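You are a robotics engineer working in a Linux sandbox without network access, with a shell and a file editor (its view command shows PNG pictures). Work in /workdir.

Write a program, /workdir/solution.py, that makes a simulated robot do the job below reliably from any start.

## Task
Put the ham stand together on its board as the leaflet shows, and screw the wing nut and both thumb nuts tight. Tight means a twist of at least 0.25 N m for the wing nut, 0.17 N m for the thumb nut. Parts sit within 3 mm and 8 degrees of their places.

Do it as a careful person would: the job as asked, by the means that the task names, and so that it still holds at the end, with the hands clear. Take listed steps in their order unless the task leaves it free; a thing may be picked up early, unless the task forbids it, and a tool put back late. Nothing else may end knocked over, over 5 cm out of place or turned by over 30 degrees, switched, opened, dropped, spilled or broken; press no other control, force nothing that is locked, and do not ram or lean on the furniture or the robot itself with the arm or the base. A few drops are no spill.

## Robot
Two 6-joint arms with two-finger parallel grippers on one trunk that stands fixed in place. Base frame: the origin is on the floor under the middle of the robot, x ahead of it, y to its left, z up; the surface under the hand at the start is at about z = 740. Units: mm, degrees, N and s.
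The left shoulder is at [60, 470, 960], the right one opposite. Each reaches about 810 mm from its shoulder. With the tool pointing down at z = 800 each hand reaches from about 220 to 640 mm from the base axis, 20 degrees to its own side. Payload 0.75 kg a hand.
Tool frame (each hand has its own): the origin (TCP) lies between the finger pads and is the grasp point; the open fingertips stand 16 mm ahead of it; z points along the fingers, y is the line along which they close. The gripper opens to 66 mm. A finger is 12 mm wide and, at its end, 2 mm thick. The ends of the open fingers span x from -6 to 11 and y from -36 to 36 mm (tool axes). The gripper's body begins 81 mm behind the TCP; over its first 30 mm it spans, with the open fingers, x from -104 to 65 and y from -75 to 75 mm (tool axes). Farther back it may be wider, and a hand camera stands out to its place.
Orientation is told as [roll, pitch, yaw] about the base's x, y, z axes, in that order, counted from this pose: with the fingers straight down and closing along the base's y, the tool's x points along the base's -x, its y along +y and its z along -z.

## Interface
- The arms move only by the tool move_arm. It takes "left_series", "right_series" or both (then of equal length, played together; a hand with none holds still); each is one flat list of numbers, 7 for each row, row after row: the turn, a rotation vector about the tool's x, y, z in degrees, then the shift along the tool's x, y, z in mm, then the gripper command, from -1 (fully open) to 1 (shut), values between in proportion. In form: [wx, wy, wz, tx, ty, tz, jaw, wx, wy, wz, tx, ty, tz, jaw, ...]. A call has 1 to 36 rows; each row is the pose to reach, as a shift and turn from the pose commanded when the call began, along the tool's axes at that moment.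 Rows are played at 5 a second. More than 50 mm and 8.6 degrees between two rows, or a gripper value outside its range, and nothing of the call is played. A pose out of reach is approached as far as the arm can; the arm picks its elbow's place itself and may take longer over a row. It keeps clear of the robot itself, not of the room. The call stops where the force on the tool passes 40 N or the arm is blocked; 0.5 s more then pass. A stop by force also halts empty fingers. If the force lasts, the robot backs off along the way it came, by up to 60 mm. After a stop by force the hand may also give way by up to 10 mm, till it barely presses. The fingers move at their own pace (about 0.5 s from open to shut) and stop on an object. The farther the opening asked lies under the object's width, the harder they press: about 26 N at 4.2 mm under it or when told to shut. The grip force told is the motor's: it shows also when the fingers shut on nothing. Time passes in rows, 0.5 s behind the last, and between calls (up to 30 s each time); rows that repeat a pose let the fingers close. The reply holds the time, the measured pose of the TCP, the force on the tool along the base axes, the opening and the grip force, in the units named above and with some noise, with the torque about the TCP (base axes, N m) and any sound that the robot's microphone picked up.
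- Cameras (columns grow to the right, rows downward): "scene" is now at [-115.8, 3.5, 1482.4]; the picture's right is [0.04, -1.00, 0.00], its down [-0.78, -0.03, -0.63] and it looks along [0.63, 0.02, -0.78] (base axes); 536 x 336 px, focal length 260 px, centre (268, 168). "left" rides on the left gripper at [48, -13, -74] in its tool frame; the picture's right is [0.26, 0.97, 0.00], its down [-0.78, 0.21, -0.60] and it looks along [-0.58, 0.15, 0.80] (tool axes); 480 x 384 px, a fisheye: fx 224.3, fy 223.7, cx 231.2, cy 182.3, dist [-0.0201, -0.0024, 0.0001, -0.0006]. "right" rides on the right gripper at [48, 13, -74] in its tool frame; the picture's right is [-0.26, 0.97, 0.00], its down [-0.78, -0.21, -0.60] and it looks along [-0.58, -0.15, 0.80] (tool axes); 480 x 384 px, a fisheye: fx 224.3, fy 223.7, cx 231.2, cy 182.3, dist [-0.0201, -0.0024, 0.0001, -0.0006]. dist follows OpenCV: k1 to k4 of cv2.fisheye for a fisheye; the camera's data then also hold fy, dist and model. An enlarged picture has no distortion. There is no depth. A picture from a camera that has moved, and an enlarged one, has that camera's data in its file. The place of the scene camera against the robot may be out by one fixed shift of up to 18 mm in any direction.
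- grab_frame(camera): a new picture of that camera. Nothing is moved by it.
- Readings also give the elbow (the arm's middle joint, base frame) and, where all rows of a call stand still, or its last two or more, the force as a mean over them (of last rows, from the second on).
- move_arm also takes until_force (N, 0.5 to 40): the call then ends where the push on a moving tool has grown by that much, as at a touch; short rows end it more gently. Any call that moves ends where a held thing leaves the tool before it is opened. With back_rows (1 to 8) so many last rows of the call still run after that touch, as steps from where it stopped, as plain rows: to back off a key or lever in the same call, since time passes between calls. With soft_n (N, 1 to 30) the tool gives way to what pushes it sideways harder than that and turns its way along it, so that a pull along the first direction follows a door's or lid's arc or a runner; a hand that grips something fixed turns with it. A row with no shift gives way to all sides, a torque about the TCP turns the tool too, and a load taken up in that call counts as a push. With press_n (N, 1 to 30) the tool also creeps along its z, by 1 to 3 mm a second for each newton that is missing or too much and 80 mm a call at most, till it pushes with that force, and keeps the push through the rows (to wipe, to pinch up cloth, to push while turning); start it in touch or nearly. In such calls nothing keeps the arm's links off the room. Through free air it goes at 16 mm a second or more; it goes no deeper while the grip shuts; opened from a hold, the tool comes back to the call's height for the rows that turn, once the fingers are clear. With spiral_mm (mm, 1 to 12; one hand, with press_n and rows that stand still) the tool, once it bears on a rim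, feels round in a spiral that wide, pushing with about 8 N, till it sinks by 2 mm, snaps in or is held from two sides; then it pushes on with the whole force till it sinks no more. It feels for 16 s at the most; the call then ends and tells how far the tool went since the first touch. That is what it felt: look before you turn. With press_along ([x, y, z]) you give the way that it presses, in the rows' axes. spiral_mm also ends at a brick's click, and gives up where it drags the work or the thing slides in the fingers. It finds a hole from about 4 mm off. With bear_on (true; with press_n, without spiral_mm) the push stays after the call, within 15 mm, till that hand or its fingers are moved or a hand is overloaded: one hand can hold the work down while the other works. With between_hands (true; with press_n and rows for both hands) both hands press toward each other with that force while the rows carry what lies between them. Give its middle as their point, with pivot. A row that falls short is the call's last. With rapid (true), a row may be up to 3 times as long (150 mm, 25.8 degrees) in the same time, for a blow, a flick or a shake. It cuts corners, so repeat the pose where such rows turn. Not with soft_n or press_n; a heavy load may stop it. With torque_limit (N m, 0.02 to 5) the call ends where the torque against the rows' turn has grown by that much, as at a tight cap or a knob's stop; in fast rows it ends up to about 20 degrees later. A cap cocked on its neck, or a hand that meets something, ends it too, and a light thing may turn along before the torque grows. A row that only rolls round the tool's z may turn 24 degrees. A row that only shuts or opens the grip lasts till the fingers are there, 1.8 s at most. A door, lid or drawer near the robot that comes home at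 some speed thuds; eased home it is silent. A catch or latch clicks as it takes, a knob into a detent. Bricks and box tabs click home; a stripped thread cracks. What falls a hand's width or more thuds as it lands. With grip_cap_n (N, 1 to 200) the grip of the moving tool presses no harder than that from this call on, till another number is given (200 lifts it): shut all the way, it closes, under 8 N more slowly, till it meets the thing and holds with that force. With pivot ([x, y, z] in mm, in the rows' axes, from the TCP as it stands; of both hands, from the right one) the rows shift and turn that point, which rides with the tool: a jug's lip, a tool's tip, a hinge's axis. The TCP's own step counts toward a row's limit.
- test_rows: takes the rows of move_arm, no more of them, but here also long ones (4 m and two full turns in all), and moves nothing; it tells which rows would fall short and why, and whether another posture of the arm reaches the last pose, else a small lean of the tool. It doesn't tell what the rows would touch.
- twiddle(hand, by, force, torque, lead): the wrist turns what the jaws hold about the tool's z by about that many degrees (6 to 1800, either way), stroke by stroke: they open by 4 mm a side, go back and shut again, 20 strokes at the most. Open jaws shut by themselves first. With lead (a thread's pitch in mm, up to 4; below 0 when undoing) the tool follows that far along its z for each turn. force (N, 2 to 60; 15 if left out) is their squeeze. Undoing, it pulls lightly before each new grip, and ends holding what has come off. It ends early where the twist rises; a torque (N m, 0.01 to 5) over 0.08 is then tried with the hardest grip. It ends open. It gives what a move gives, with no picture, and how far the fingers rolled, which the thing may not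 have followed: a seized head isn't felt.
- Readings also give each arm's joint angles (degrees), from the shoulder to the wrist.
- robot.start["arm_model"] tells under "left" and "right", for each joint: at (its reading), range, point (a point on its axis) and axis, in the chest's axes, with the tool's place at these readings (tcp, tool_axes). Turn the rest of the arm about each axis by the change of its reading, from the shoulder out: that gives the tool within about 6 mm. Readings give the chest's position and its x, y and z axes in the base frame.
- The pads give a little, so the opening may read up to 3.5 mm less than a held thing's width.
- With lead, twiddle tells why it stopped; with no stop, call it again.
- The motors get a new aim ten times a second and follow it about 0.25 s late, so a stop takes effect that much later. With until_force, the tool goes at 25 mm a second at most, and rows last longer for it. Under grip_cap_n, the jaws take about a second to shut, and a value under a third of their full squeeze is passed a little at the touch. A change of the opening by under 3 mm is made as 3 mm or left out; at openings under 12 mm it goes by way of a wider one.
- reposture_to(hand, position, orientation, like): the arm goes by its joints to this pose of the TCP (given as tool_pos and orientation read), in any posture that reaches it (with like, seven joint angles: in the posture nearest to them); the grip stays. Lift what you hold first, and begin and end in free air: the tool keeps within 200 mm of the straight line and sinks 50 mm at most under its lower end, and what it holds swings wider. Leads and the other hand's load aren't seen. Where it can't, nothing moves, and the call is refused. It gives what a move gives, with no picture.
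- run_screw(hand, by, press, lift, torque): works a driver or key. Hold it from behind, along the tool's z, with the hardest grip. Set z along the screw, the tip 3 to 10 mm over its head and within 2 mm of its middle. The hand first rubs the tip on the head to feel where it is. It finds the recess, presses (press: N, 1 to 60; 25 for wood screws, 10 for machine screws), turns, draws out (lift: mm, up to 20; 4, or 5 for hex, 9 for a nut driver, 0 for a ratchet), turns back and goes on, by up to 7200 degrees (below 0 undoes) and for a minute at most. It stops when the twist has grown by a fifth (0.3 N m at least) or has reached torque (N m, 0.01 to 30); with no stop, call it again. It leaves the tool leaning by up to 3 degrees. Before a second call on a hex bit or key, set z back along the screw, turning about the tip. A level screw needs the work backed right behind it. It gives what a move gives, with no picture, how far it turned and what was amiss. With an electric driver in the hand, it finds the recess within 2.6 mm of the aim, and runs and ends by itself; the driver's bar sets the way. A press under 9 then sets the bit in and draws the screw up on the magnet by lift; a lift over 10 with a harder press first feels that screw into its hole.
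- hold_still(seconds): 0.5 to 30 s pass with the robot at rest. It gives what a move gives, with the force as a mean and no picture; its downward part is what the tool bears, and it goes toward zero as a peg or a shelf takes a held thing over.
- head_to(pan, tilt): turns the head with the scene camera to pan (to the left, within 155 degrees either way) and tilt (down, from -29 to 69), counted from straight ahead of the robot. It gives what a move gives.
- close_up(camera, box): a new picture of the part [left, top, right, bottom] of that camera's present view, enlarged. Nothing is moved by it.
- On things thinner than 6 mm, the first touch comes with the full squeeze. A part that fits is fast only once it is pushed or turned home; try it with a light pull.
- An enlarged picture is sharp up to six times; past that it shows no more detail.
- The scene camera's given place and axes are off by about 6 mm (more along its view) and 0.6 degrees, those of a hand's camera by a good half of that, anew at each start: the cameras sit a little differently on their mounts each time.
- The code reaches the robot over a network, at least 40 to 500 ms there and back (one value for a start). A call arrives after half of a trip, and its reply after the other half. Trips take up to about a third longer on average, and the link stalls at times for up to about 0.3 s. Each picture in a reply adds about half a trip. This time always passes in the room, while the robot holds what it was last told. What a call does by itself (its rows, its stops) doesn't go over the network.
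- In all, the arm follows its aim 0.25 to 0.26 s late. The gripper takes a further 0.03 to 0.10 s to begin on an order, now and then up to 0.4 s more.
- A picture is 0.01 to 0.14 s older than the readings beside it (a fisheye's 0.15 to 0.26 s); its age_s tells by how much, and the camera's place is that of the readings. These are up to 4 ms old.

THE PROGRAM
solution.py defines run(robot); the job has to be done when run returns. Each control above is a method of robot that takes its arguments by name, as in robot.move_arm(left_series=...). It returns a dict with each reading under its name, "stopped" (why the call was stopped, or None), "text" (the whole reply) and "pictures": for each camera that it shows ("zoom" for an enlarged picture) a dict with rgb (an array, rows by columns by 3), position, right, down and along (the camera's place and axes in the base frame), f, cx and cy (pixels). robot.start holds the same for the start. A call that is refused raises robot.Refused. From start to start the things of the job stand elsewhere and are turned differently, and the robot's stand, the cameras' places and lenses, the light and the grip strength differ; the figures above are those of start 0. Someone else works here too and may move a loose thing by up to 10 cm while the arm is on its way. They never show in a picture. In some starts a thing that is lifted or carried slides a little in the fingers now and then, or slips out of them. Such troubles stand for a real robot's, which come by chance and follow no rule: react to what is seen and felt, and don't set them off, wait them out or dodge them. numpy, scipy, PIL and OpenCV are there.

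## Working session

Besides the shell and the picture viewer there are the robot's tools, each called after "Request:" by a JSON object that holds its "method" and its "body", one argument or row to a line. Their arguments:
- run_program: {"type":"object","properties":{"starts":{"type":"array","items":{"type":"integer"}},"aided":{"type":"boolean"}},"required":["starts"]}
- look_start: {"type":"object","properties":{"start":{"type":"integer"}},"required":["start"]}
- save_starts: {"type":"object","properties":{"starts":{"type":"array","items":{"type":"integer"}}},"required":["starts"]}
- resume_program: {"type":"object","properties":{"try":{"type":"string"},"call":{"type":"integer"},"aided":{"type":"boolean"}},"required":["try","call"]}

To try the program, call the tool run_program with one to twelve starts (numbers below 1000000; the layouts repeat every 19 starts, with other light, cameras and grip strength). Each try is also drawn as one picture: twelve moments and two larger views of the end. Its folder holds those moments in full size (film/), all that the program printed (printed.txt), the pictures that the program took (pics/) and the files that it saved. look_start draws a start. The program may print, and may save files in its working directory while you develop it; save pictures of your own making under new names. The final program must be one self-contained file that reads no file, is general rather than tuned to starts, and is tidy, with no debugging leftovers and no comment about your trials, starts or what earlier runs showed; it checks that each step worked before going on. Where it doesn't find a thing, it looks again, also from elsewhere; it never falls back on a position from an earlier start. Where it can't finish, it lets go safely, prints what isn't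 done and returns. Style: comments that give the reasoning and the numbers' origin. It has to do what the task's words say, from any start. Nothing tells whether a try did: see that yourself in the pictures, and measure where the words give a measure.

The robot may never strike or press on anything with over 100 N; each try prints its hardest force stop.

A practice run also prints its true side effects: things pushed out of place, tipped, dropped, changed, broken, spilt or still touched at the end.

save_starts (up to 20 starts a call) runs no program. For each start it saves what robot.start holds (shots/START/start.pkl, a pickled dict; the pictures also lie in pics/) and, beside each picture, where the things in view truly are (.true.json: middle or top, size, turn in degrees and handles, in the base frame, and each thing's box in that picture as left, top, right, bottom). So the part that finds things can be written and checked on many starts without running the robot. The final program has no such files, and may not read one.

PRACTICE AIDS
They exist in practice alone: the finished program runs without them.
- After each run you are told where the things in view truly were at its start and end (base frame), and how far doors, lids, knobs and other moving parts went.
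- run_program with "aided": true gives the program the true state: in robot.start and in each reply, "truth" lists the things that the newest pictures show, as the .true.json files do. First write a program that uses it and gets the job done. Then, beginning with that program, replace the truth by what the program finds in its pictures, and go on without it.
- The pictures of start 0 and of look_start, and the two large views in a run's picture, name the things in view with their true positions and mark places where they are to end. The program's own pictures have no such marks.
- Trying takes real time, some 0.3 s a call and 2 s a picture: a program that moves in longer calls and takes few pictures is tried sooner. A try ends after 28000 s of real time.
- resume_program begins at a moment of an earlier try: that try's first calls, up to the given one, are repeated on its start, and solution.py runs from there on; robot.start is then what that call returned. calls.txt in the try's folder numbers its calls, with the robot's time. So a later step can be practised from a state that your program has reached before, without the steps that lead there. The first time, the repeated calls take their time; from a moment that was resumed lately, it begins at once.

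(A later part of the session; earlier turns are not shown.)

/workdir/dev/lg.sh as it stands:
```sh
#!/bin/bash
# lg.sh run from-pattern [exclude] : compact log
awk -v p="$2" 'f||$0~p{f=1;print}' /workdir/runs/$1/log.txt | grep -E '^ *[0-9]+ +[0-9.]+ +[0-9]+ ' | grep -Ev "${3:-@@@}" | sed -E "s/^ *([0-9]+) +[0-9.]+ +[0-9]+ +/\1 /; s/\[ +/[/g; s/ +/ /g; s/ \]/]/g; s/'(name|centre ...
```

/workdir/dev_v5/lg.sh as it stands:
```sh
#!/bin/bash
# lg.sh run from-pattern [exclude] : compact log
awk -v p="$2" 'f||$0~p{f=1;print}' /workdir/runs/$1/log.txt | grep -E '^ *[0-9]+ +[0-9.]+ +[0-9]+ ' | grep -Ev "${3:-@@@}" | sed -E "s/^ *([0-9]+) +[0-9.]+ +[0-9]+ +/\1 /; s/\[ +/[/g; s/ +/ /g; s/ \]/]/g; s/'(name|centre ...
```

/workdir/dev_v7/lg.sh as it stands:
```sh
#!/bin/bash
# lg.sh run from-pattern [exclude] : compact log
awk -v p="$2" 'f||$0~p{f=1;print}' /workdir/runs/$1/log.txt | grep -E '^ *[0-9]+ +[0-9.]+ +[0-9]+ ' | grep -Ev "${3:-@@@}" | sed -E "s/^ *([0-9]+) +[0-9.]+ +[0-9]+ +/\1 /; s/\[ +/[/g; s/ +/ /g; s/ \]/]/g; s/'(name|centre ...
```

Request:
{"method": "run_program", "body": {
  "starts": [0,1,3,4,5,6,8,9],
  "aided": true
}}

```text
start 0: the program ran to its end; ended at 537 s after 381 calls; force stops 0; side effects: none; picture: runs/035_start0/film.png
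truly, at the start (base frame, mm): ham stand board middle [524.0, -22.0, 844.0], turned -89.0 degrees; hip cradle middle [501.0, -389.0, 765.0], turned -91.0 degrees; drip dish middle [522.0, 312.0, 756.0], turned 92.0 degrees; dark upright middle [480.0, 446.0, 822.0], turned 76.0 degrees; stand arm middle [414.0, 368.0, 756.0], turned -86.0 degrees; hoof yoke middle [493.0, -315.0, 800.0], turned -90.0 degrees; clamp bar middle [318.0, -270.0, 746.0], turned -117.0 degrees; wing nut middle [489.0, 383.0, 756.0], turned 114.0 degrees; thumb nut middle [338.0, -369.0, 746.0], turned 136.0 degrees; thumb nut middle [486.0, -464.0, 752.0], turned -86.0 degrees; yoke tray middle [468.0, -390.0, 753.0], turned -90.0 degrees; upright tray middle [465.0, 362.0, 746.0], turned -86.0 degrees
truly, at the end (base frame, mm): ham stand board middle [341.0, 5.0, 844.0], turned -88.0 degrees; hip cradle middle [453.0, -439.0, 765.0], turned -164.0 degrees; drip dish middle [522.0, 312.0, 756.0], turned 92.0 degrees; dark upright middle [393.0, 526.0, 816.0], turned -177.0 degrees; stand arm middle [414.0, 368.0, 756.0], turned -86.0 degrees; hoof yoke middle [488.0, -273.0, 763.0], turned 77.0 degrees; clamp bar middle [346.0, -569.0, 746.0], turned -21.0 degrees; wing nut middle [526.0, 443.0, 756.0], turned 121.0 degrees; thumb nut middle [338.0, -369.0, 746.0], turned 136.0 degrees; thumb nut middle [437.0, -554.0, 746.0], turned -110.0 degrees; bundle of envelopes middle [310.0, 850.0, 807.0], turned 80.0 degrees
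truly, parts that move: right hall console drawer slides from 0 (shut) to 125 (open) mm: 0 at the start, 0 to 0 on the way, 0 at the end
NO TOPPLE yoke stopped in row 4 (right hand): the held thing left the tool; the commanded pose is now the measured one
NO TOPPLE wing nut the wing nut is out of sight
end 381 calls 526.80 s 813 real

start 1: the program ran to its end; ended at 1086 s after 830 calls; force stops 0; side effects: none; picture: runs/035_start1/film.png
truly, at the start (base frame, mm): ham stand board middle [407.0, 99.0, 844.0], turned -88.0 degrees; hip cradle middle [392.0, -288.0, 765.0], turned 81.0 degrees; drip dish middle [413.0, 385.0, 756.0], turned -90.0 degrees; dark upright middle [418.0, 530.0, 822.0], turned -90.0 degrees; stand arm middle [318.0, 470.0, 756.0], turned -90.0 degrees; hoof yoke middle [393.0, -205.0, 800.0], turned -90.0 degrees; clamp bar middle [300.0, -230.0, 752.0], turned -90.0 degrees; wing nut middle [418.0, 455.0, 756.0], turned -90.0 degrees; thumb nut middle [481.0, -160.0, 746.0], turned 158.0 degrees; thumb nut middle [255.0, -372.0, 746.0], turned -147.0 degrees; yoke tray middle [368.0, -280.0, 753.0], turned -90.0 degrees; ham stand leaflet middle [686.0, 52.0, 873.0], turned -81.0 degrees; upright tray middle [368.0, 460.0, 746.0], turned -90.0 degrees
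truly, at the end (base frame, mm): ham stand board middle [323.0, 79.0, 844.0], turned -88.0 degrees; hip cradle middle [394.0, -221.0, 788.0], turned -149.0 degrees; drip dish middle [413.0, 385.0, 756.0], turned -90.0 degrees; dark upright middle [708.0, 374.0, 760.0], turned 90.0 degrees; stand arm middle [318.0, 470.0, 756.0], turned -90.0 degrees; hoof yoke middle [478.0, -318.0, 755.0], turned -180.0 degrees; clamp bar middle [297.0, -230.0, 752.0], turned -92.0 degrees; wing nut middle [508.0, 443.0, 748.0], turned 57.0 degrees; thumb nut middle [481.0, -160.0, 746.0], turned 158.0 degrees; thumb nut middle [358.0, -381.0, 752.0], turned -164.0 degrees; upright tray middle [368.0, 460.0, 746.0], turned -90.0 degrees
truly, parts that move: right hall console drawer slides from 0 (shut) to 125 (open) mm: 0 at the start, 0 to 0 on the way, 0 at the end; front door knob turns from 0 (shut) to 55 (open) degrees: -0 at the start, -0 to -0 on the way, -0 at the end
NO TOPPLE clamp bar stopped in row 6 (right hand): the held thing left the tool; the commanded pose is now the measured one
end 830 calls 1080.20 s 1712 real

start 3: the program ran to its end; ended at 1350 s after 708 calls; force stops 0; side effects: none; picture: runs/035_start3/film.png
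truly, at the start (base frame, mm): ham stand board middle [512.0, -5.0, 844.0], turned -92.0 degrees; hip cradle middle [522.0, -425.0, 765.0], turned -77.0 degrees; drip dish middle [478.0, 288.0, 756.0], turned -89.0 degrees; dark upright middle [488.0, 391.0, 822.0], turned -80.0 degrees; stand arm middle [382.0, 372.0, 756.0], turned -89.0 degrees; hoof yoke middle [485.0, -306.0, 800.0], turned -77.0 degrees; clamp bar middle [317.0, -282.0, 746.0], turned -98.0 degrees; wing nut middle [433.0, 358.0, 756.0], turned 116.0 degrees; thumb nut middle [313.0, -427.0, 746.0], turned -16.0 degrees; thumb nut middle [445.0, -452.0, 752.0], turned 87.0 degrees; upright tray middle [432.0, 362.0, 746.0], turned -89.0 degrees
truly, at the end (base frame, mm): ham stand board middle [346.0, 6.0, 844.0], turned -88.0 degrees; hip cradle middle [554.0, -402.0, 768.0], turned 116.0 degrees; drip dish middle [478.0, 288.0, 756.0], turned -89.0 degrees; dark upright middle [479.0, 421.0, 822.0], turned -87.0 degrees; stand arm middle [382.0, 372.0, 756.0], turned -89.0 degrees; hoof yoke middle [465.0, -294.0, 765.0], turned -18.0 degrees; clamp bar middle [409.0, -425.0, 761.0], turned -24.0 degrees; wing nut middle [467.0, 454.0, 756.0], turned 165.0 degrees; thumb nut middle [313.0, -427.0, 746.0], turned -16.0 degrees; bundle of envelopes middle [310.0, 850.0, 807.0], turned 80.0 degrees; upright tray middle [433.0, 362.0, 746.0], turned -89.0 degrees
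truly, parts that move: right hall console drawer slides from 0 (shut) to 125 (open) mm: 0 at the start, 0 to 0 on the way, 0 at the end
NO TOPPLE thumb nut 'NoneType' object has no attribute 'hand'
end 708 calls 1337.80 s 2051 real

start 4: the program ran to its end; ended at 784 s after 535 calls; force stops 0; side effects: none; picture: runs/035_start4/film.png
truly, at the start (base frame, mm): ham stand board middle [467.0, 96.0, 844.0], turned -94.0 degrees; hip cradle middle [548.0, -285.0, 759.0], turned 89.0 degrees; drip dish middle [463.0, 385.0, 756.0], turned -90.0 degrees; dark upright middle [468.0, 530.0, 822.0], turned -90.0 degrees; stand arm middle [368.0, 470.0, 756.0], turned -90.0 degrees; hoof yoke middle [430.0, -196.0, 800.0], turned -92.0 degrees; clamp bar middle [374.0, -252.0, 752.0], turned -174.0 degrees; wing nut middle [425.0, 453.0, 756.0], turned 156.0 degrees; thumb nut middle [420.0, -319.0, 752.0], turned 22.0 degrees; thumb nut middle [337.0, -357.0, 752.0], turned -92.0 degrees; upright tray middle [418.0, 460.0, 746.0], turned -90.0 degrees; yoke tray middle [402.0, -270.0, 753.0], turned -92.0 degrees; ham stand leaflet middle [731.0, 13.0, 873.0], turned -102.0 degrees
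truly, at the end (base frame, mm): ham stand board middle [310.0, 89.0, 844.0], turned -89.0 degrees; hip cradle middle [582.0, -262.0, 759.0], turned 15.0 degrees; drip dish middle [463.0, 385.0, 756.0], turned -90.0 degrees; dark upright middle [460.0, 526.0, 822.0], turned -179.0 degrees; stand arm middle [367.0, 470.0, 756.0], turned -90.0 degrees; hoof yoke middle [474.0, -201.0, 757.0], turned 4.0 degrees; clamp bar middle [370.0, -334.0, 752.0], turned -103.0 degrees; wing nut middle [448.0, 626.0, 748.0], turned 2.0 degrees; thumb nut middle [406.0, -316.0, 752.0], turned 28.0 degrees; thumb nut middle [280.0, -402.0, 746.0], turned -83.0 degrees; upright tray middle [418.0, 460.0, 746.0], turned -90.0 degrees
truly, parts that move: right hall console drawer slides from 0 (shut) to 125 (open) mm: 0 at the start, 0 to 0 on the way, 0 at the end
NO TOPPLE thumb nut stopped in row 9 (right hand): the held thing left the tool; the commanded pose is now the measured one
end 535 calls 768.40 s 1154 real

start 5: the program ran to its end; ended at 682 s after 378 calls; force stops 0; side effects: none; picture: runs/035_start5/film.png
truly, at the start (base frame, mm): ham stand board middle [508.0, 93.0, 844.0], turned -83.0 degrees; hip cradle middle [597.0, -285.0, 759.0], turned -73.0 degrees; drip dish middle [495.0, 385.0, 756.0], turned -90.0 degrees; dark upright middle [472.0, 543.0, 822.0], turned -58.0 degrees; stand arm middle [401.0, 471.0, 756.0], turned -90.0 degrees; hoof yoke middle [493.0, -205.0, 800.0], turned -90.0 degrees; clamp bar middle [325.0, -156.0, 746.0], turned 24.0 degrees; wing nut middle [382.0, 366.0, 756.0], turned -10.0 degrees; thumb nut middle [341.0, -286.0, 746.0], turned 72.0 degrees; thumb nut middle [512.0, -380.0,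 752.0], turned -103.0 degrees; upright tray middle [451.0, 461.0, 746.0], turned -90.0 degrees; yoke tray middle [468.0, -280.0, 753.0], turned -90.0 degrees
truly, at the end (base frame, mm): 
NO TOPPLE wing nut the wing nut isn't in the hand as it should be
NO TOPPLE cradle the cradle is out of sight
end 378 calls 664.70 s 942 real

start 6: the program ran to its end; ended at 864 s after 613 calls; force stops 0; side effects: none; picture: runs/035_start6/film.png
truly, at the start (base frame, mm): ham stand board middle [415.0, 85.0, 844.0], turned -94.0 degrees; hip cradle middle [388.0, -338.0, 765.0], turned -91.0 degrees; drip dish middle [401.0, 390.0, 756.0], turned -88.0 degrees; dark upright middle [369.0, 538.0, 822.0], turned 46.0 degrees; stand arm middle [303.0, 471.0, 756.0], turned -88.0 degrees; hoof yoke middle [380.0, -213.0, 800.0], turned -91.0 degrees; clamp bar middle [499.0, -215.0, 746.0], turned -101.0 degrees; wing nut middle [385.0, 473.0, 756.0], turned 18.0 degrees; thumb nut middle [291.0, -322.0, 752.0], turned -91.0 degrees; thumb nut middle [274.0, -373.0, 752.0], turned -64.0 degrees; yoke tray middle [354.0, -288.0, 753.0], turned -91.0 degrees; ham stand leaflet middle [626.0, 88.0, 873.0], turned -87.0 degrees; upright tray middle [354.0, 463.0, 746.0], turned -88.0 degrees
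truly, at the end (base frame, mm): 
truly, parts that move: front door knob turns from 0 (shut) to 55 (open) degrees: -0 at the start, -0 to -0 on the way, -0 at the end
NO ROOM upright
end 613 calls 863.40 s 1342 real

start 8: the program ran to its end; ended at 783 s after 699 calls; force stops 2, the hardest at 43 N; side effects: ham wing on the floor; picture: runs/035_start8/film.png
truly, at the start (base frame, mm): ham stand board middle [458.0, 40.0, 844.0], turned -90.0 degrees; hip cradle middle [453.0, -380.0, 765.0], turned -90.0 degrees; drip dish middle [446.0, 327.0, 756.0], turned -102.0 degrees; dark upright middle [493.0, 419.0, 822.0], turned 85.0 degrees; stand arm middle [381.0, 440.0, 756.0], turned 71.0 degrees; hoof yoke middle [443.0, -255.0, 800.0], turned -90.0 degrees; clamp bar middle [309.0, -192.0, 746.0], turned -128.0 degrees; wing nut middle [524.0, 307.0, 750.0], turned 169.0 degrees; thumb nut middle [302.0, -338.0, 746.0], turned 19.0 degrees; thumb nut middle [325.0, -463.0, 746.0], turned 171.0 degrees; upright tray middle [418.0, 410.0, 746.0], turned -102.0 degrees; yoke tray middle [418.0, -330.0, 753.0], turned -90.0 degrees
truly, at the end (base frame, mm): ham stand board middle [349.0, 35.0, 844.0], turned -81.0 degrees; hip cradle middle [437.0, -397.0, 768.0], turned -95.0 degrees; drip dish middle [448.0, 327.0, 756.0], turned -102.0 degrees; dark upright middle [477.0, 470.0, 822.0], turned -80.0 degrees; stand arm middle [382.0, 440.0, 756.0], turned 71.0 degrees; hoof yoke middle [439.0, -252.0, 756.0], turned 93.0 degrees; clamp bar middle [495.0, -463.0, 754.0], turned 34.0 degrees; wing nut middle [-98.0, 697.0, 8.0], turned -19.0 degrees; thumb nut middle [303.0, -337.0, 746.0], turned 22.0 degrees; thumb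 nut middle [325.0, -464.0, 746.0], turned 171.0 degrees; upright tray middle [419.0, 410.0, 746.0], turned -102.0 degrees; bundle of envelopes middle [260.0, 900.0, 807.0], turned 80.0 degrees
truly, parts that move: right hall console drawer slides from 0 (shut) to 125 (open) mm: 0 at the start, 0 to 0 on the way, 0 at the end
NO TOPPLE thumb nut stopped in row 6 (right hand): the held thing left the tool; the commanded pose is now the measured one
end 699 calls 773.10 s 1235 real

start 9: the program ran to its end; ended at 704 s after 538 calls; force stops 0; side effects: ham bar on the floor; picture: runs/035_start9/film.png
truly, at the start (base frame, mm): ham stand board middle [515.0, -20.0, 844.0], turned -93.0 degrees; hip cradle middle [502.0, -431.0, 765.0], turned -89.0 degrees; drip dish middle [513.0, 285.0, 756.0], turned -90.0 degrees; dark upright middle [518.0, 430.0, 822.0], turned -90.0 degrees; stand arm middle [418.0, 370.0, 756.0], turned -90.0 degrees; hoof yoke middle [490.0, -306.0, 800.0], turned -89.0 degrees; clamp bar middle [397.0, -333.0, 752.0], turned -89.0 degrees; wing nut middle [518.0, 355.0, 756.0], turned -90.0 degrees; thumb nut middle [320.0, -351.0, 746.0], turned 177.0 degrees; thumb nut middle [406.0, -472.0, 752.0], turned -89.0 degrees; upright tray middle [468.0, 360.0, 746.0], turned -90.0 degrees; yoke tray middle [466.0, -381.0, 753.0], turned -89.0 degrees
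truly, at the end (base frame, mm): 
end 538 calls 690.80 s 1068 real
```

```bash
cd /workdir; for s in 0 1 3 4 5 6 8 9; do echo "== $s"; grep -E "RESULT|NO TOPPLE|NO ROOM" runs/035_start$s/log.txt | sed 's/\.0//g; s/  */ /g; s/T:the //g; s/\. / /g; s/\.\]/]/g' | cut -c1-420; done
```

```text
== 0
 153 219.6 354 RESULT clamp bar z 82 true ([346, -569, 746], -21, 0) | seen [ 338 -570 746] 0 END ([346, -569, 746], -21, 0)
 165 257.8 388 NO TOPPLE yoke stopped in row 4 (right hand): the held thing left the tool; the commanded pose is now the measured one
 253 377.5 574 RESULT upright z 46 true ([486, 544, 765], 46, 95) | seen [493 544 763] 94 | righted 12 END ([393, 526, 816], -177, 0)
 255 383.2 583 NO TOPPLE wing nut the wing nut is out of sight
 342 491.8 747 RESULT thumb nut z 52 true ([399, -495, 758], -121, 90) | seen [ 392 -498 758] 89 | righted 0 END ([437, -554, 746], -110, 180)
 381 526.8 813 RESULT cradle z 16 true ([453, -439, 765], -164, 0) | seen [ 446 -442 766] 0 END ([453, -439, 765], -164, 0)
== 1
 107 165.1 271 NO TOPPLE clamp bar stopped in row 6 (right hand): the held thing left the tool; the commanded pose is now the measured one
 300 356 569 RESULT yoke z 52 true ([499, -294, 752], 173, 84) | seen [ 505 -294 747] 87 | T:stopped in row 5 (right hand): the held | true ([476, -321, 765], 161, 68) | seen [ 485 -322 747] 85 | yoke is out of sight | true ([476, -321, 765], 161, 68) | seen [ 484 -322 748] 86 | T:no plan | true ([476, -321, 765], 161, 68) | seen [ 485 -322 748] 85 | T:no plan END ([476, -321, 765], 161, 68)
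 453 509.4 849 RESULT upright z 112 true ([606, 440, 815], 90, 38) | seen [652 463 760] 88 | T:no plan | true ([606, 440, 815], 90, 38) | search | seen [613 410 765] 85 | upright is out of sight | true ([708, 374, 760], 90, 90) | seen [707 380 759] 90 | T:no plan | true ([708, 374, 760], 90, 90) | seen [705 380 761] 90 | T:no plan END ([708, 374, 760], 90, 90)
 600 647.2 1068 RESULT wing nut z 76 true ([508, 443, 748], 57, 90) | seen [446 404 754] 129 | T:no plan | true ([508, 443, 748], 57, 90) | seen [446 404 754] 129 | T:no plan | true ([508, 443, 748], 57, 90) | seen [445 404 754] 129 | T:no plan | true ([508, 443, 748], 57, 90) | seen [445 404 754] 128 | T:no plan END ([508, 443, 748], 57, 90)
 638 687.2 1129 RESULT thumb nut z 64 true ([358, -381, 752], -164, 180) | seen [ 360 -381 752] 1 END ([358, -381, 752], -164, 180)
 830 1080.2 1712 RESULT cradle z 16 true ([394, -221, 788], -149, 50) | seen [ 407 -226 770] 50 | cradle is out of sight | true ([394, -221, 788], -149, 50) | seen [ 407 -226 770] 50 | cradle is out of sight | true ([394, -221, 788], -149, 50) | search | cradle is nowhere to be seen | true ([394, -221, 788], -149, 50) | search | cradle is nowhere to be seen END ([394, -221, 788], -149, 50)
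== 3
 157 215.9 351 RESULT clamp bar z 58 true ([410, -423, 761], -25, 5) | seen [ 416 -429 752] 6 END ([410, -423, 761], -25, 5)
 237 431.8 664 RESULT yoke z 10 true ([465, -294, 765], -18, 109) | search | seen [398 604 793] 0 END ([465, -294, 765], -18, 109)
 292 520.6 802 RESULT upright z 16 true ([493, 412, 775], 29, 93) | seen [503 426 771] 87 | righted 12 END ([479, 422, 822], -87, 180)
 437 683.3 1074 RESULT wing nut z 94 true ([467, 454, 756], 165, 0) | seen [473 467 754] 130 | T:no plan | true ([467, 454, 756], 165, 0) | seen [473 467 754] 130 | T:no plan | true ([467, 454, 756], 165, 0) | seen [473 467 754] 129 | T:no plan | true ([467, 454, 756], 165, 0) | seen [473 467 754] 129 | T:no plan END ([467, 454, 756], 165, 0)
 437 683.3 1075 NO TOPPLE thumb nut 'NoneType' object has no attribute 'hand'
 708 1337.8 2051 RESULT cradle z 16 true ([554, -402, 768], 116, 8) | search | cradle is nowhere to be seen | true ([554, -402, 768], 116, 8) | search | cradle is nowhere to be seen | true ([554, -402, 768], 116, 8) | search | cradle is nowhere to be seen | true ([554, -402, 768], 116, 8) | search | cradle is nowhere to be seen END ([554, -402, 768], 116, 8)
== 4
 135 214.7 341 RESULT clamp bar z 70 true ([382, -334, 752], -108, 0) | seen [ 379 -333 752] 1 END ([382, -334, 752], -108, 0)
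 307 437.5 678 RESULT yoke z 10 true ([457, -181, 766], -139, 90) | seen [ 463 -184 755] 90 | T:something is in the way | true ([456, -181, 766], -139, 90) | seen [ 458 -183 759] 93 | yoke isn't where it was put | true ([474, -201, 757], 4, 86) | seen [ 472 -201 746] 97 | T:no plan | true ([474, -201, 757], 4, 86) | seen [ 477 -205 745] 92 | T:no plan END ([474, -201, 757], 4, 86)
 369 552.9 824 RESULT upright z 118 true ([418, 612, 768], -141, 96) | seen [422 618 763] 94 | righted 24 END ([460, 526, 822], -179, 0)
 460 663.9 1025 RESULT wing nut z 46 true ([452, 454, 754], 36, 129) | seen [452 455 754] 127 | wing nut isn't where it was put | true ([448, 626, 748], 2, 90) | seen [440 337 750] 4 END ([448, 626, 748], 2, 90)
 470 705.6 1050 NO TOPPLE thumb nut stopped in row 9 (right hand): the held thing left the tool; the commanded pose is now the measured one
 535 768.4 1154 RESULT cradle z 10 true ([582, -262, 759], 15, 0) | seen [ 580 -263 760] 0 END ([582, -262, 759], 15, 0)
== 5
 152 266.1 408 RESULT clamp bar z 58 true None | seen [ 309 -338 746] 0 END None
 218 419.2 586 RESULT yoke z 10 true None | seen [ 466 -295 752] 93 | righted 24 END None
 273 525.3 730 RESULT upright z 16 true None | seen [528 521 771] 87 | righted 12 END None
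 283 544.9 754 NO TOPPLE wing nut the wing nut isn't in the hand as it should be
 353 630 896 RESULT thumb nut z 52 true None | seen [ 622 -431 746] 0 END None
 355 652.9 904 NO TOPPLE cradle the cradle is out of sight
== 6
 141 190.1 311 RESULT clamp bar z 64 true None | seen [ 576 -255 746] 0 END None
 300 355.9 560 RESULT yoke z 10 true None | seen [ 366 -211 753] 93 | T:something is in the way | true None | seen [ 367 -212 753] 93 | T:something is in the way | true None | seen [ 367 -212 753] 93 | T:something is in the way | true None | seen [ 367 -212 753] 93 | T:something is in the way END None
 321 396.9 609 NO ROOM upright
 466 511.9 796 RESULT wing nut z 28 true None | seen [470 459 748] 88 | T:no plan | true None | seen [470 458 749] 87 | T:no plan | true None | seen [470 458 749] 87 | T:no plan | true None | seen [470 458 749] 87 | T:no plan END None
 503 547.6 856 RESULT thumb nut z 70 true None | seen [ 313 -460 746] 0 END None
 613 863.4 1342 RESULT cradle z 16 true None | search | cradle is nowhere to be seen | true None | search | seen [584 -77 760] 0 END None
== 8
 161 225.6 356 RESULT clamp bar z 64 true ([495, -463, 755], 36, 166) | seen [ 498 -473 746] 13 END ([495, -463, 755], 36, 166)
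 318 377.4 578 RESULT yoke z 10 true ([435, -256, 756], 93, 93) | seen [ 435 -260 753] 93 | T:something is in the way | true ([435, -256, 756], 93, 93) | seen [ 434 -260 754] 93 | T:something is in the way | true ([436, -255, 756], 93, 93) | seen [ 435 -258 755] 93 | T:something is in the way | true ([437, -253, 756], 93, 93) | seen [ 436 -257 755] 93 | T:something is in the way END ([439, -252, 756], 93, 93)
 481 583.5 923 RESULT upright z 34 true ([498, 425, 771], 41, 93) | seen [505 410 770] 88 | grip on the upright failed | true ([490, 422, 770], 42, 93) | seen [502 413 770] 88 | T:stopped in row 17 (left hand): the force | true ([486, 419, 770], 42, 93) | seen [499 409 770] 88 | T:stopped in row 19 (left hand): the force | true ([492, 435, 775], -12, 93) | seen [502 423 772] 88 | righted 12 END ([477, 470, 822], -80,
 625 704.7 1127 RESULT wing nut z 88 true ([-98, 697, 8], -19, 90) | seen [483 273 748] 118 | T:no plan | true ([-98, 697, 8], -19, 90) | seen [483 273 748] 118 | T:no plan | true ([-98, 697, 8], -19, 90) | seen [483 273 748] 118 | T:no plan | true ([-98, 697, 8], -19, 90) | seen [483 273 748] 118 | T:no plan END ([-98, 697, 8], -19, 90)
 633 722.4 1142 NO TOPPLE thumb nut stopped in row 6 (right hand): the held thing left the tool; the commanded pose is now the measured one
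 699 773.1 1235 RESULT cradle z 16 true ([437, -397, 768], -95, 4) | seen [ 436 -403 766] 0 END ([437, -397, 768], -95, 4)
== 9
 244 260.6 440 RESULT clamp bar z 70 true None | seen [ 255 -406 750] 96 | T:no plan | true None | seen [ 255 -408 748] 97 | T:no plan | true None | seen [ 255 -407 748] 97 | T:no plan | true None | seen [ 255 -408 747] 97 | T:no plan END None
 357 448.2 698 RESULT yoke z 10 true None | seen [ 506 -258 753] 91 | hand doesn't get to the yoke | true None | seen [ 513 -277 756] 91 | righted 34 END None
 416 539.9 820 RESULT upright z 22 true None | seen [502 463 772] 95 | righted 24 END None
 459 586.6 918 RESULT wing nut z 94 true None | seen [510 241 750] 0 END None
 499 647.6 994 RESULT thumb nut z 52 true None | seen [ 397 -464 752] 0 END None
 538 690.8 1068 RESULT cradle z 16 true None | seen [ 555 -486 766] 0 END None
```

```bash
cd /workdir; for s in 6 8 4 1; do echo "== $s"; W=130 dev/lg.sh 035_start$s 'fetch yoke' 'tray:|board:|nut:|dish:|arm:|upright:|cradle:|bar:|checkpoint|travel' | sed -n 9,32p; done
```

```text
== 6
150 v71 right 0.73 yoke:76:0.73 moved [0.76 0.17]
150 in hand [-30.5 -34.1 40.8] 10.10
176 find yoke 0.77 14
177 v83 scene 0.67 yoke:195:0.67 moved [1.51 0.37]
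177 find yoke 0.70 14
177 find yoke 0.64 40
178 v84 scene 0.52 yoke:165:0.52 moved [1.27 0.7]
178 find yoke 0.61 40
179 v85 scene 0.47 yoke:175:0.47 moved [0.6 0.41]
179 find yoke 0.61 40
179 find yoke 0.56 40
179 find yoke 0.55 40
180 v86 scene 0.43 yoke:181:0.43 moved [0.77 0.69]
180 find yoke 0.55 40
181 v87 scene 0.40 yoke:191:0.40 moved [1.9 0.63]
181 found yoke True [315. -211. 756.]
182 fetch yoke right lean 34 w 11 cost 4.50 [315. -211. 756.] to [310. -225. 746.]
184 v88 right 0.67 yoke:197:0.67 moved [1.92 0.06]
184 v89 right 0.68 yoke:198:0.68 moved [2.43 1.85]
185 arrive right [0.8 -1.2 1.8] 0.34 2.40
186 v90 right 0.72 yoke:208:0.72 moved [0.33 0.13]
186 v91 right 0.70 yoke:208:0.70 moved [0.95 1.6]
187 TROUBLE something is in the way
206 v99 scene 0.75 yoke:197:0.75 moved [1.12 0.22]
== 8
169 width 10.10 of 11 33.20
171 v76 right 0.82 yoke:57:0.82 moved [1.34 0.99]
171 in hand [-32.3 -33.7 40.] 10.10
196 find yoke 0.67 14
197 v88 scene 0.75 yoke:150:0.75 moved [0.4 0.28]
197 find yoke 0.59 40
197 find yoke 0.58 40
197 find yoke 0.52 40
198 v89 scene 0.36 yoke:198:0.36 moved [0.49 0.49]
198 find yoke 0.49 40
199 v90 scene 0.51 yoke:132:0.51 moved [0.88 0.8]
199 found yoke True [391. -234. 755.]
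200 fetch yoke right lean 34 w 11 cost 9.00 [391. -234. 755.] to [385. -270. 746.]
202 v91 right 0.88 yoke:197:0.88 moved [4.27 0.81]
203 arrive right [0.3 -0.3 0.3] 0.25 3.30
204 v92 right 0.89 yoke:222:0.89 moved [0.34 0.17]
205 TROUBLE something is in the way
224 v100 scene 0.75 yoke:157:0.75 moved [0.42 0.14]
229 fetch yoke right lean -34 w 11 cost 9.10 [391. -233. 757.] to [385. -270. 746.]
231 v105 right 0.87 yoke:263:0.87 moved [2.55 0.25]
232 arrive right [2.3 -1.3 -1.6] 0.39 2.90
233 arrive right [-1. 0. 0.2] 0.53 2.10
234 v106 right 0.88 yoke:190:0.88 moved [0.16 0.1]
235 TROUBLE something is in the way
== 4
143 width 10.20 of 11 26.90
145 v65 right 0.87 yoke:123:0.87 moved [0.29 0.48]
145 in hand [-10. -33.9 53.3] 10.20
170 find yoke 0.63 40
171 v77 scene 0.76 yoke:176:0.76 moved [1.61 0.31]
171 find yoke 0.62 40
171 find yoke 0.61 40
171 find yoke 0.49 40
172 v78 scene 0.38 yoke:174:0.38 moved [0.22 1.52]
172 found yoke True [497. -223. 755.]
173 fetch yoke right lean 24 w 11 cost 3.40 [497. -223. 755.] to [430. -225. 746.]
175 v79 right 0.71 yoke:242:0.71 moved [9.22 1.04]
175 v80 right 0.73 yoke:241:0.73 moved [9.4 1.2]
176 arrive right [2. -0.5 -0.3] 0.33 2.60
177 v81 right 0.65 yoke:260:0.65 moved [0.47 0.17]
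177 v82 right 0.72 yoke:257:0.72 moved [3.6 3.41]
178 TROUBLE something is in the way
197 v90 scene 0.74 yoke:190:0.74 moved [1.48 0.97]
202 fetch yoke right lean 24 w 11 cost 3.10 [491. -221. 762.] to [430. -225. 746.]
204 v95 right 0.65 yoke:252:0.65 moved [3.45 0.74]
204 v96 right 0.72 yoke:254:0.72 moved [3.07 2.86]
205 arrive right [1.3 -0.1 0.9] 0.61 2.00
206 v97 right 0.67 yoke:256:0.67 moved [0.27 0.29]
206 v98 right 0.71 yoke:257:0.71 moved [4.34 3.97]
== 1
140 v70 right 0.76 yoke:71:0.76 moved [1.68 2.34]
140 in hand [-32.7 -32.8 39.4] 10.40
165 find yoke 0.73 14
166 v84 scene 0.64 yoke:131:0.64 moved [0.87 0.26]
166 find yoke 0.60 40
167 v85 scene 0.66 yoke:115:0.66 moved [0.93 1.14]
167 find yoke 0.58 40
168 v86 scene 0.61 yoke:115:0.61 moved [1.21 0.99]
168 find yoke 0.57 40
169 v87 scene 0.55 yoke:89:0.55 moved [0.46 0.21]
169 find yoke 0.56 40
170 v88 scene 0.70 yoke:130:0.70 moved [2.22 1.27]
170 found yoke True [555. -301. 744.]
171 fetch yoke right lean 24 w 11 cost 3.40 [555. -301. 744.] to [490. -450. 740.]
174 v89 right 0.73 yoke:251:0.73 moved [6.73 1.32]
175 arrive right [-0.1 0.3 1.] 0.16 3.60
176 v90 right 0.73 yoke:260:0.73 moved [0.52 0.23]
177 arrive right [1.1 0.9 2.3] 0.23 3.40
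178 arrive right [-0.6 -1. -1.4] 0.34 2.90
179 arrive right [-0.2 -0.1 -0.4] 0.41 2.70
180 v91 right 0.72 yoke:230:0.72 moved [0.43 0.13]
180 v92 right 0.82 yoke:233:0.82 moved [1.78 3.12]
181 arrive right [-0.2 -0. -1.] 0.24 2.90
182 v93 right 0.75 yoke:227:0.75 moved [0.42 0.5]
```

```bash
cd /workdir; ls dev dev_v7 runs | head -150; wc -l dev/[a-i]_*.py
```

```text
dev:
a_geom.py
b_shapes.py
build.py
c_vision.py
cams.pkl
d_table.py
dims.py
dry.sh
e_hand.py
ed.py
f_plan.py
fitd.py
g_layout.py
h_eyes.py
i_job.py
kin.py
lg.sh
mon.sh
mv.py
off.py
res.sh
s_drag.py
s_fall.py
s_fric.py
script.py
shapes_d.py
surv.py
t1.py
t10.py
t11.py
t12.py
t13.py
t14.py
t15.py
t16.py
t17.py
t18.py
t19.py
t2.py
t20.py
t21.py
t22.py
t23.py
t24.py
t25.py
t26.py
t27.py
t28.py
t29.py
t3.py
t30.py
t31.py
t32.py
t33.py
t34.py
t4.py
t5.py
t6.py
t7.py
t8.py
t9.py
tr.sh
vs.py
x0.py
x1.py
x2.py
x3.py
z_dev.py

dev_v7:
a_geom.py
b_shapes.py
build.py
c_vision.py
cams.pkl
d_table.py
dims.py
dry.sh
e_hand.py
ed.py
f_plan.py
fitd.py
g_layout.py
h_eyes.py
i_job.py
kin.py
lg.sh
mon.sh
mv.py
off.py
res.sh
s_drag.py
s_fric.py
script.py
shapes_d.py
surv.py
t1.py
t10.py
t11.py
t12.py
t13.py
t14.py
t15.py
t16.py
t17.py
t18.py
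t19.py
t2.py
t20.py
t21.py
t22.py
t23.py
t24.py
t25.py
t26.py
t27.py
t28.py
t29.py
t3.py
t30.py
t31.py
t32.py
t4.py
t5.py
t6.py
t7.py
t8.py
t9.py
tr.sh
vs.py
x0.py
x1.py
x2.py
x3.py
z_dev.py

runs:
002_start1
003_start0
004_start0
005_start1
006_start0
007_start1
008_start2
009_start2
010_start19
010_start20
010_start21
010_start22
   185 dev/a_geom.py
   148 dev/b_shapes.py
   310 dev/c_vision.py
   232 dev/d_table.py
   343 dev/e_hand.py
   325 dev/f_plan.py
   215 dev/g_layout.py
   113 dev/h_eyes.py
   649 dev/i_job.py
  2520 total
```

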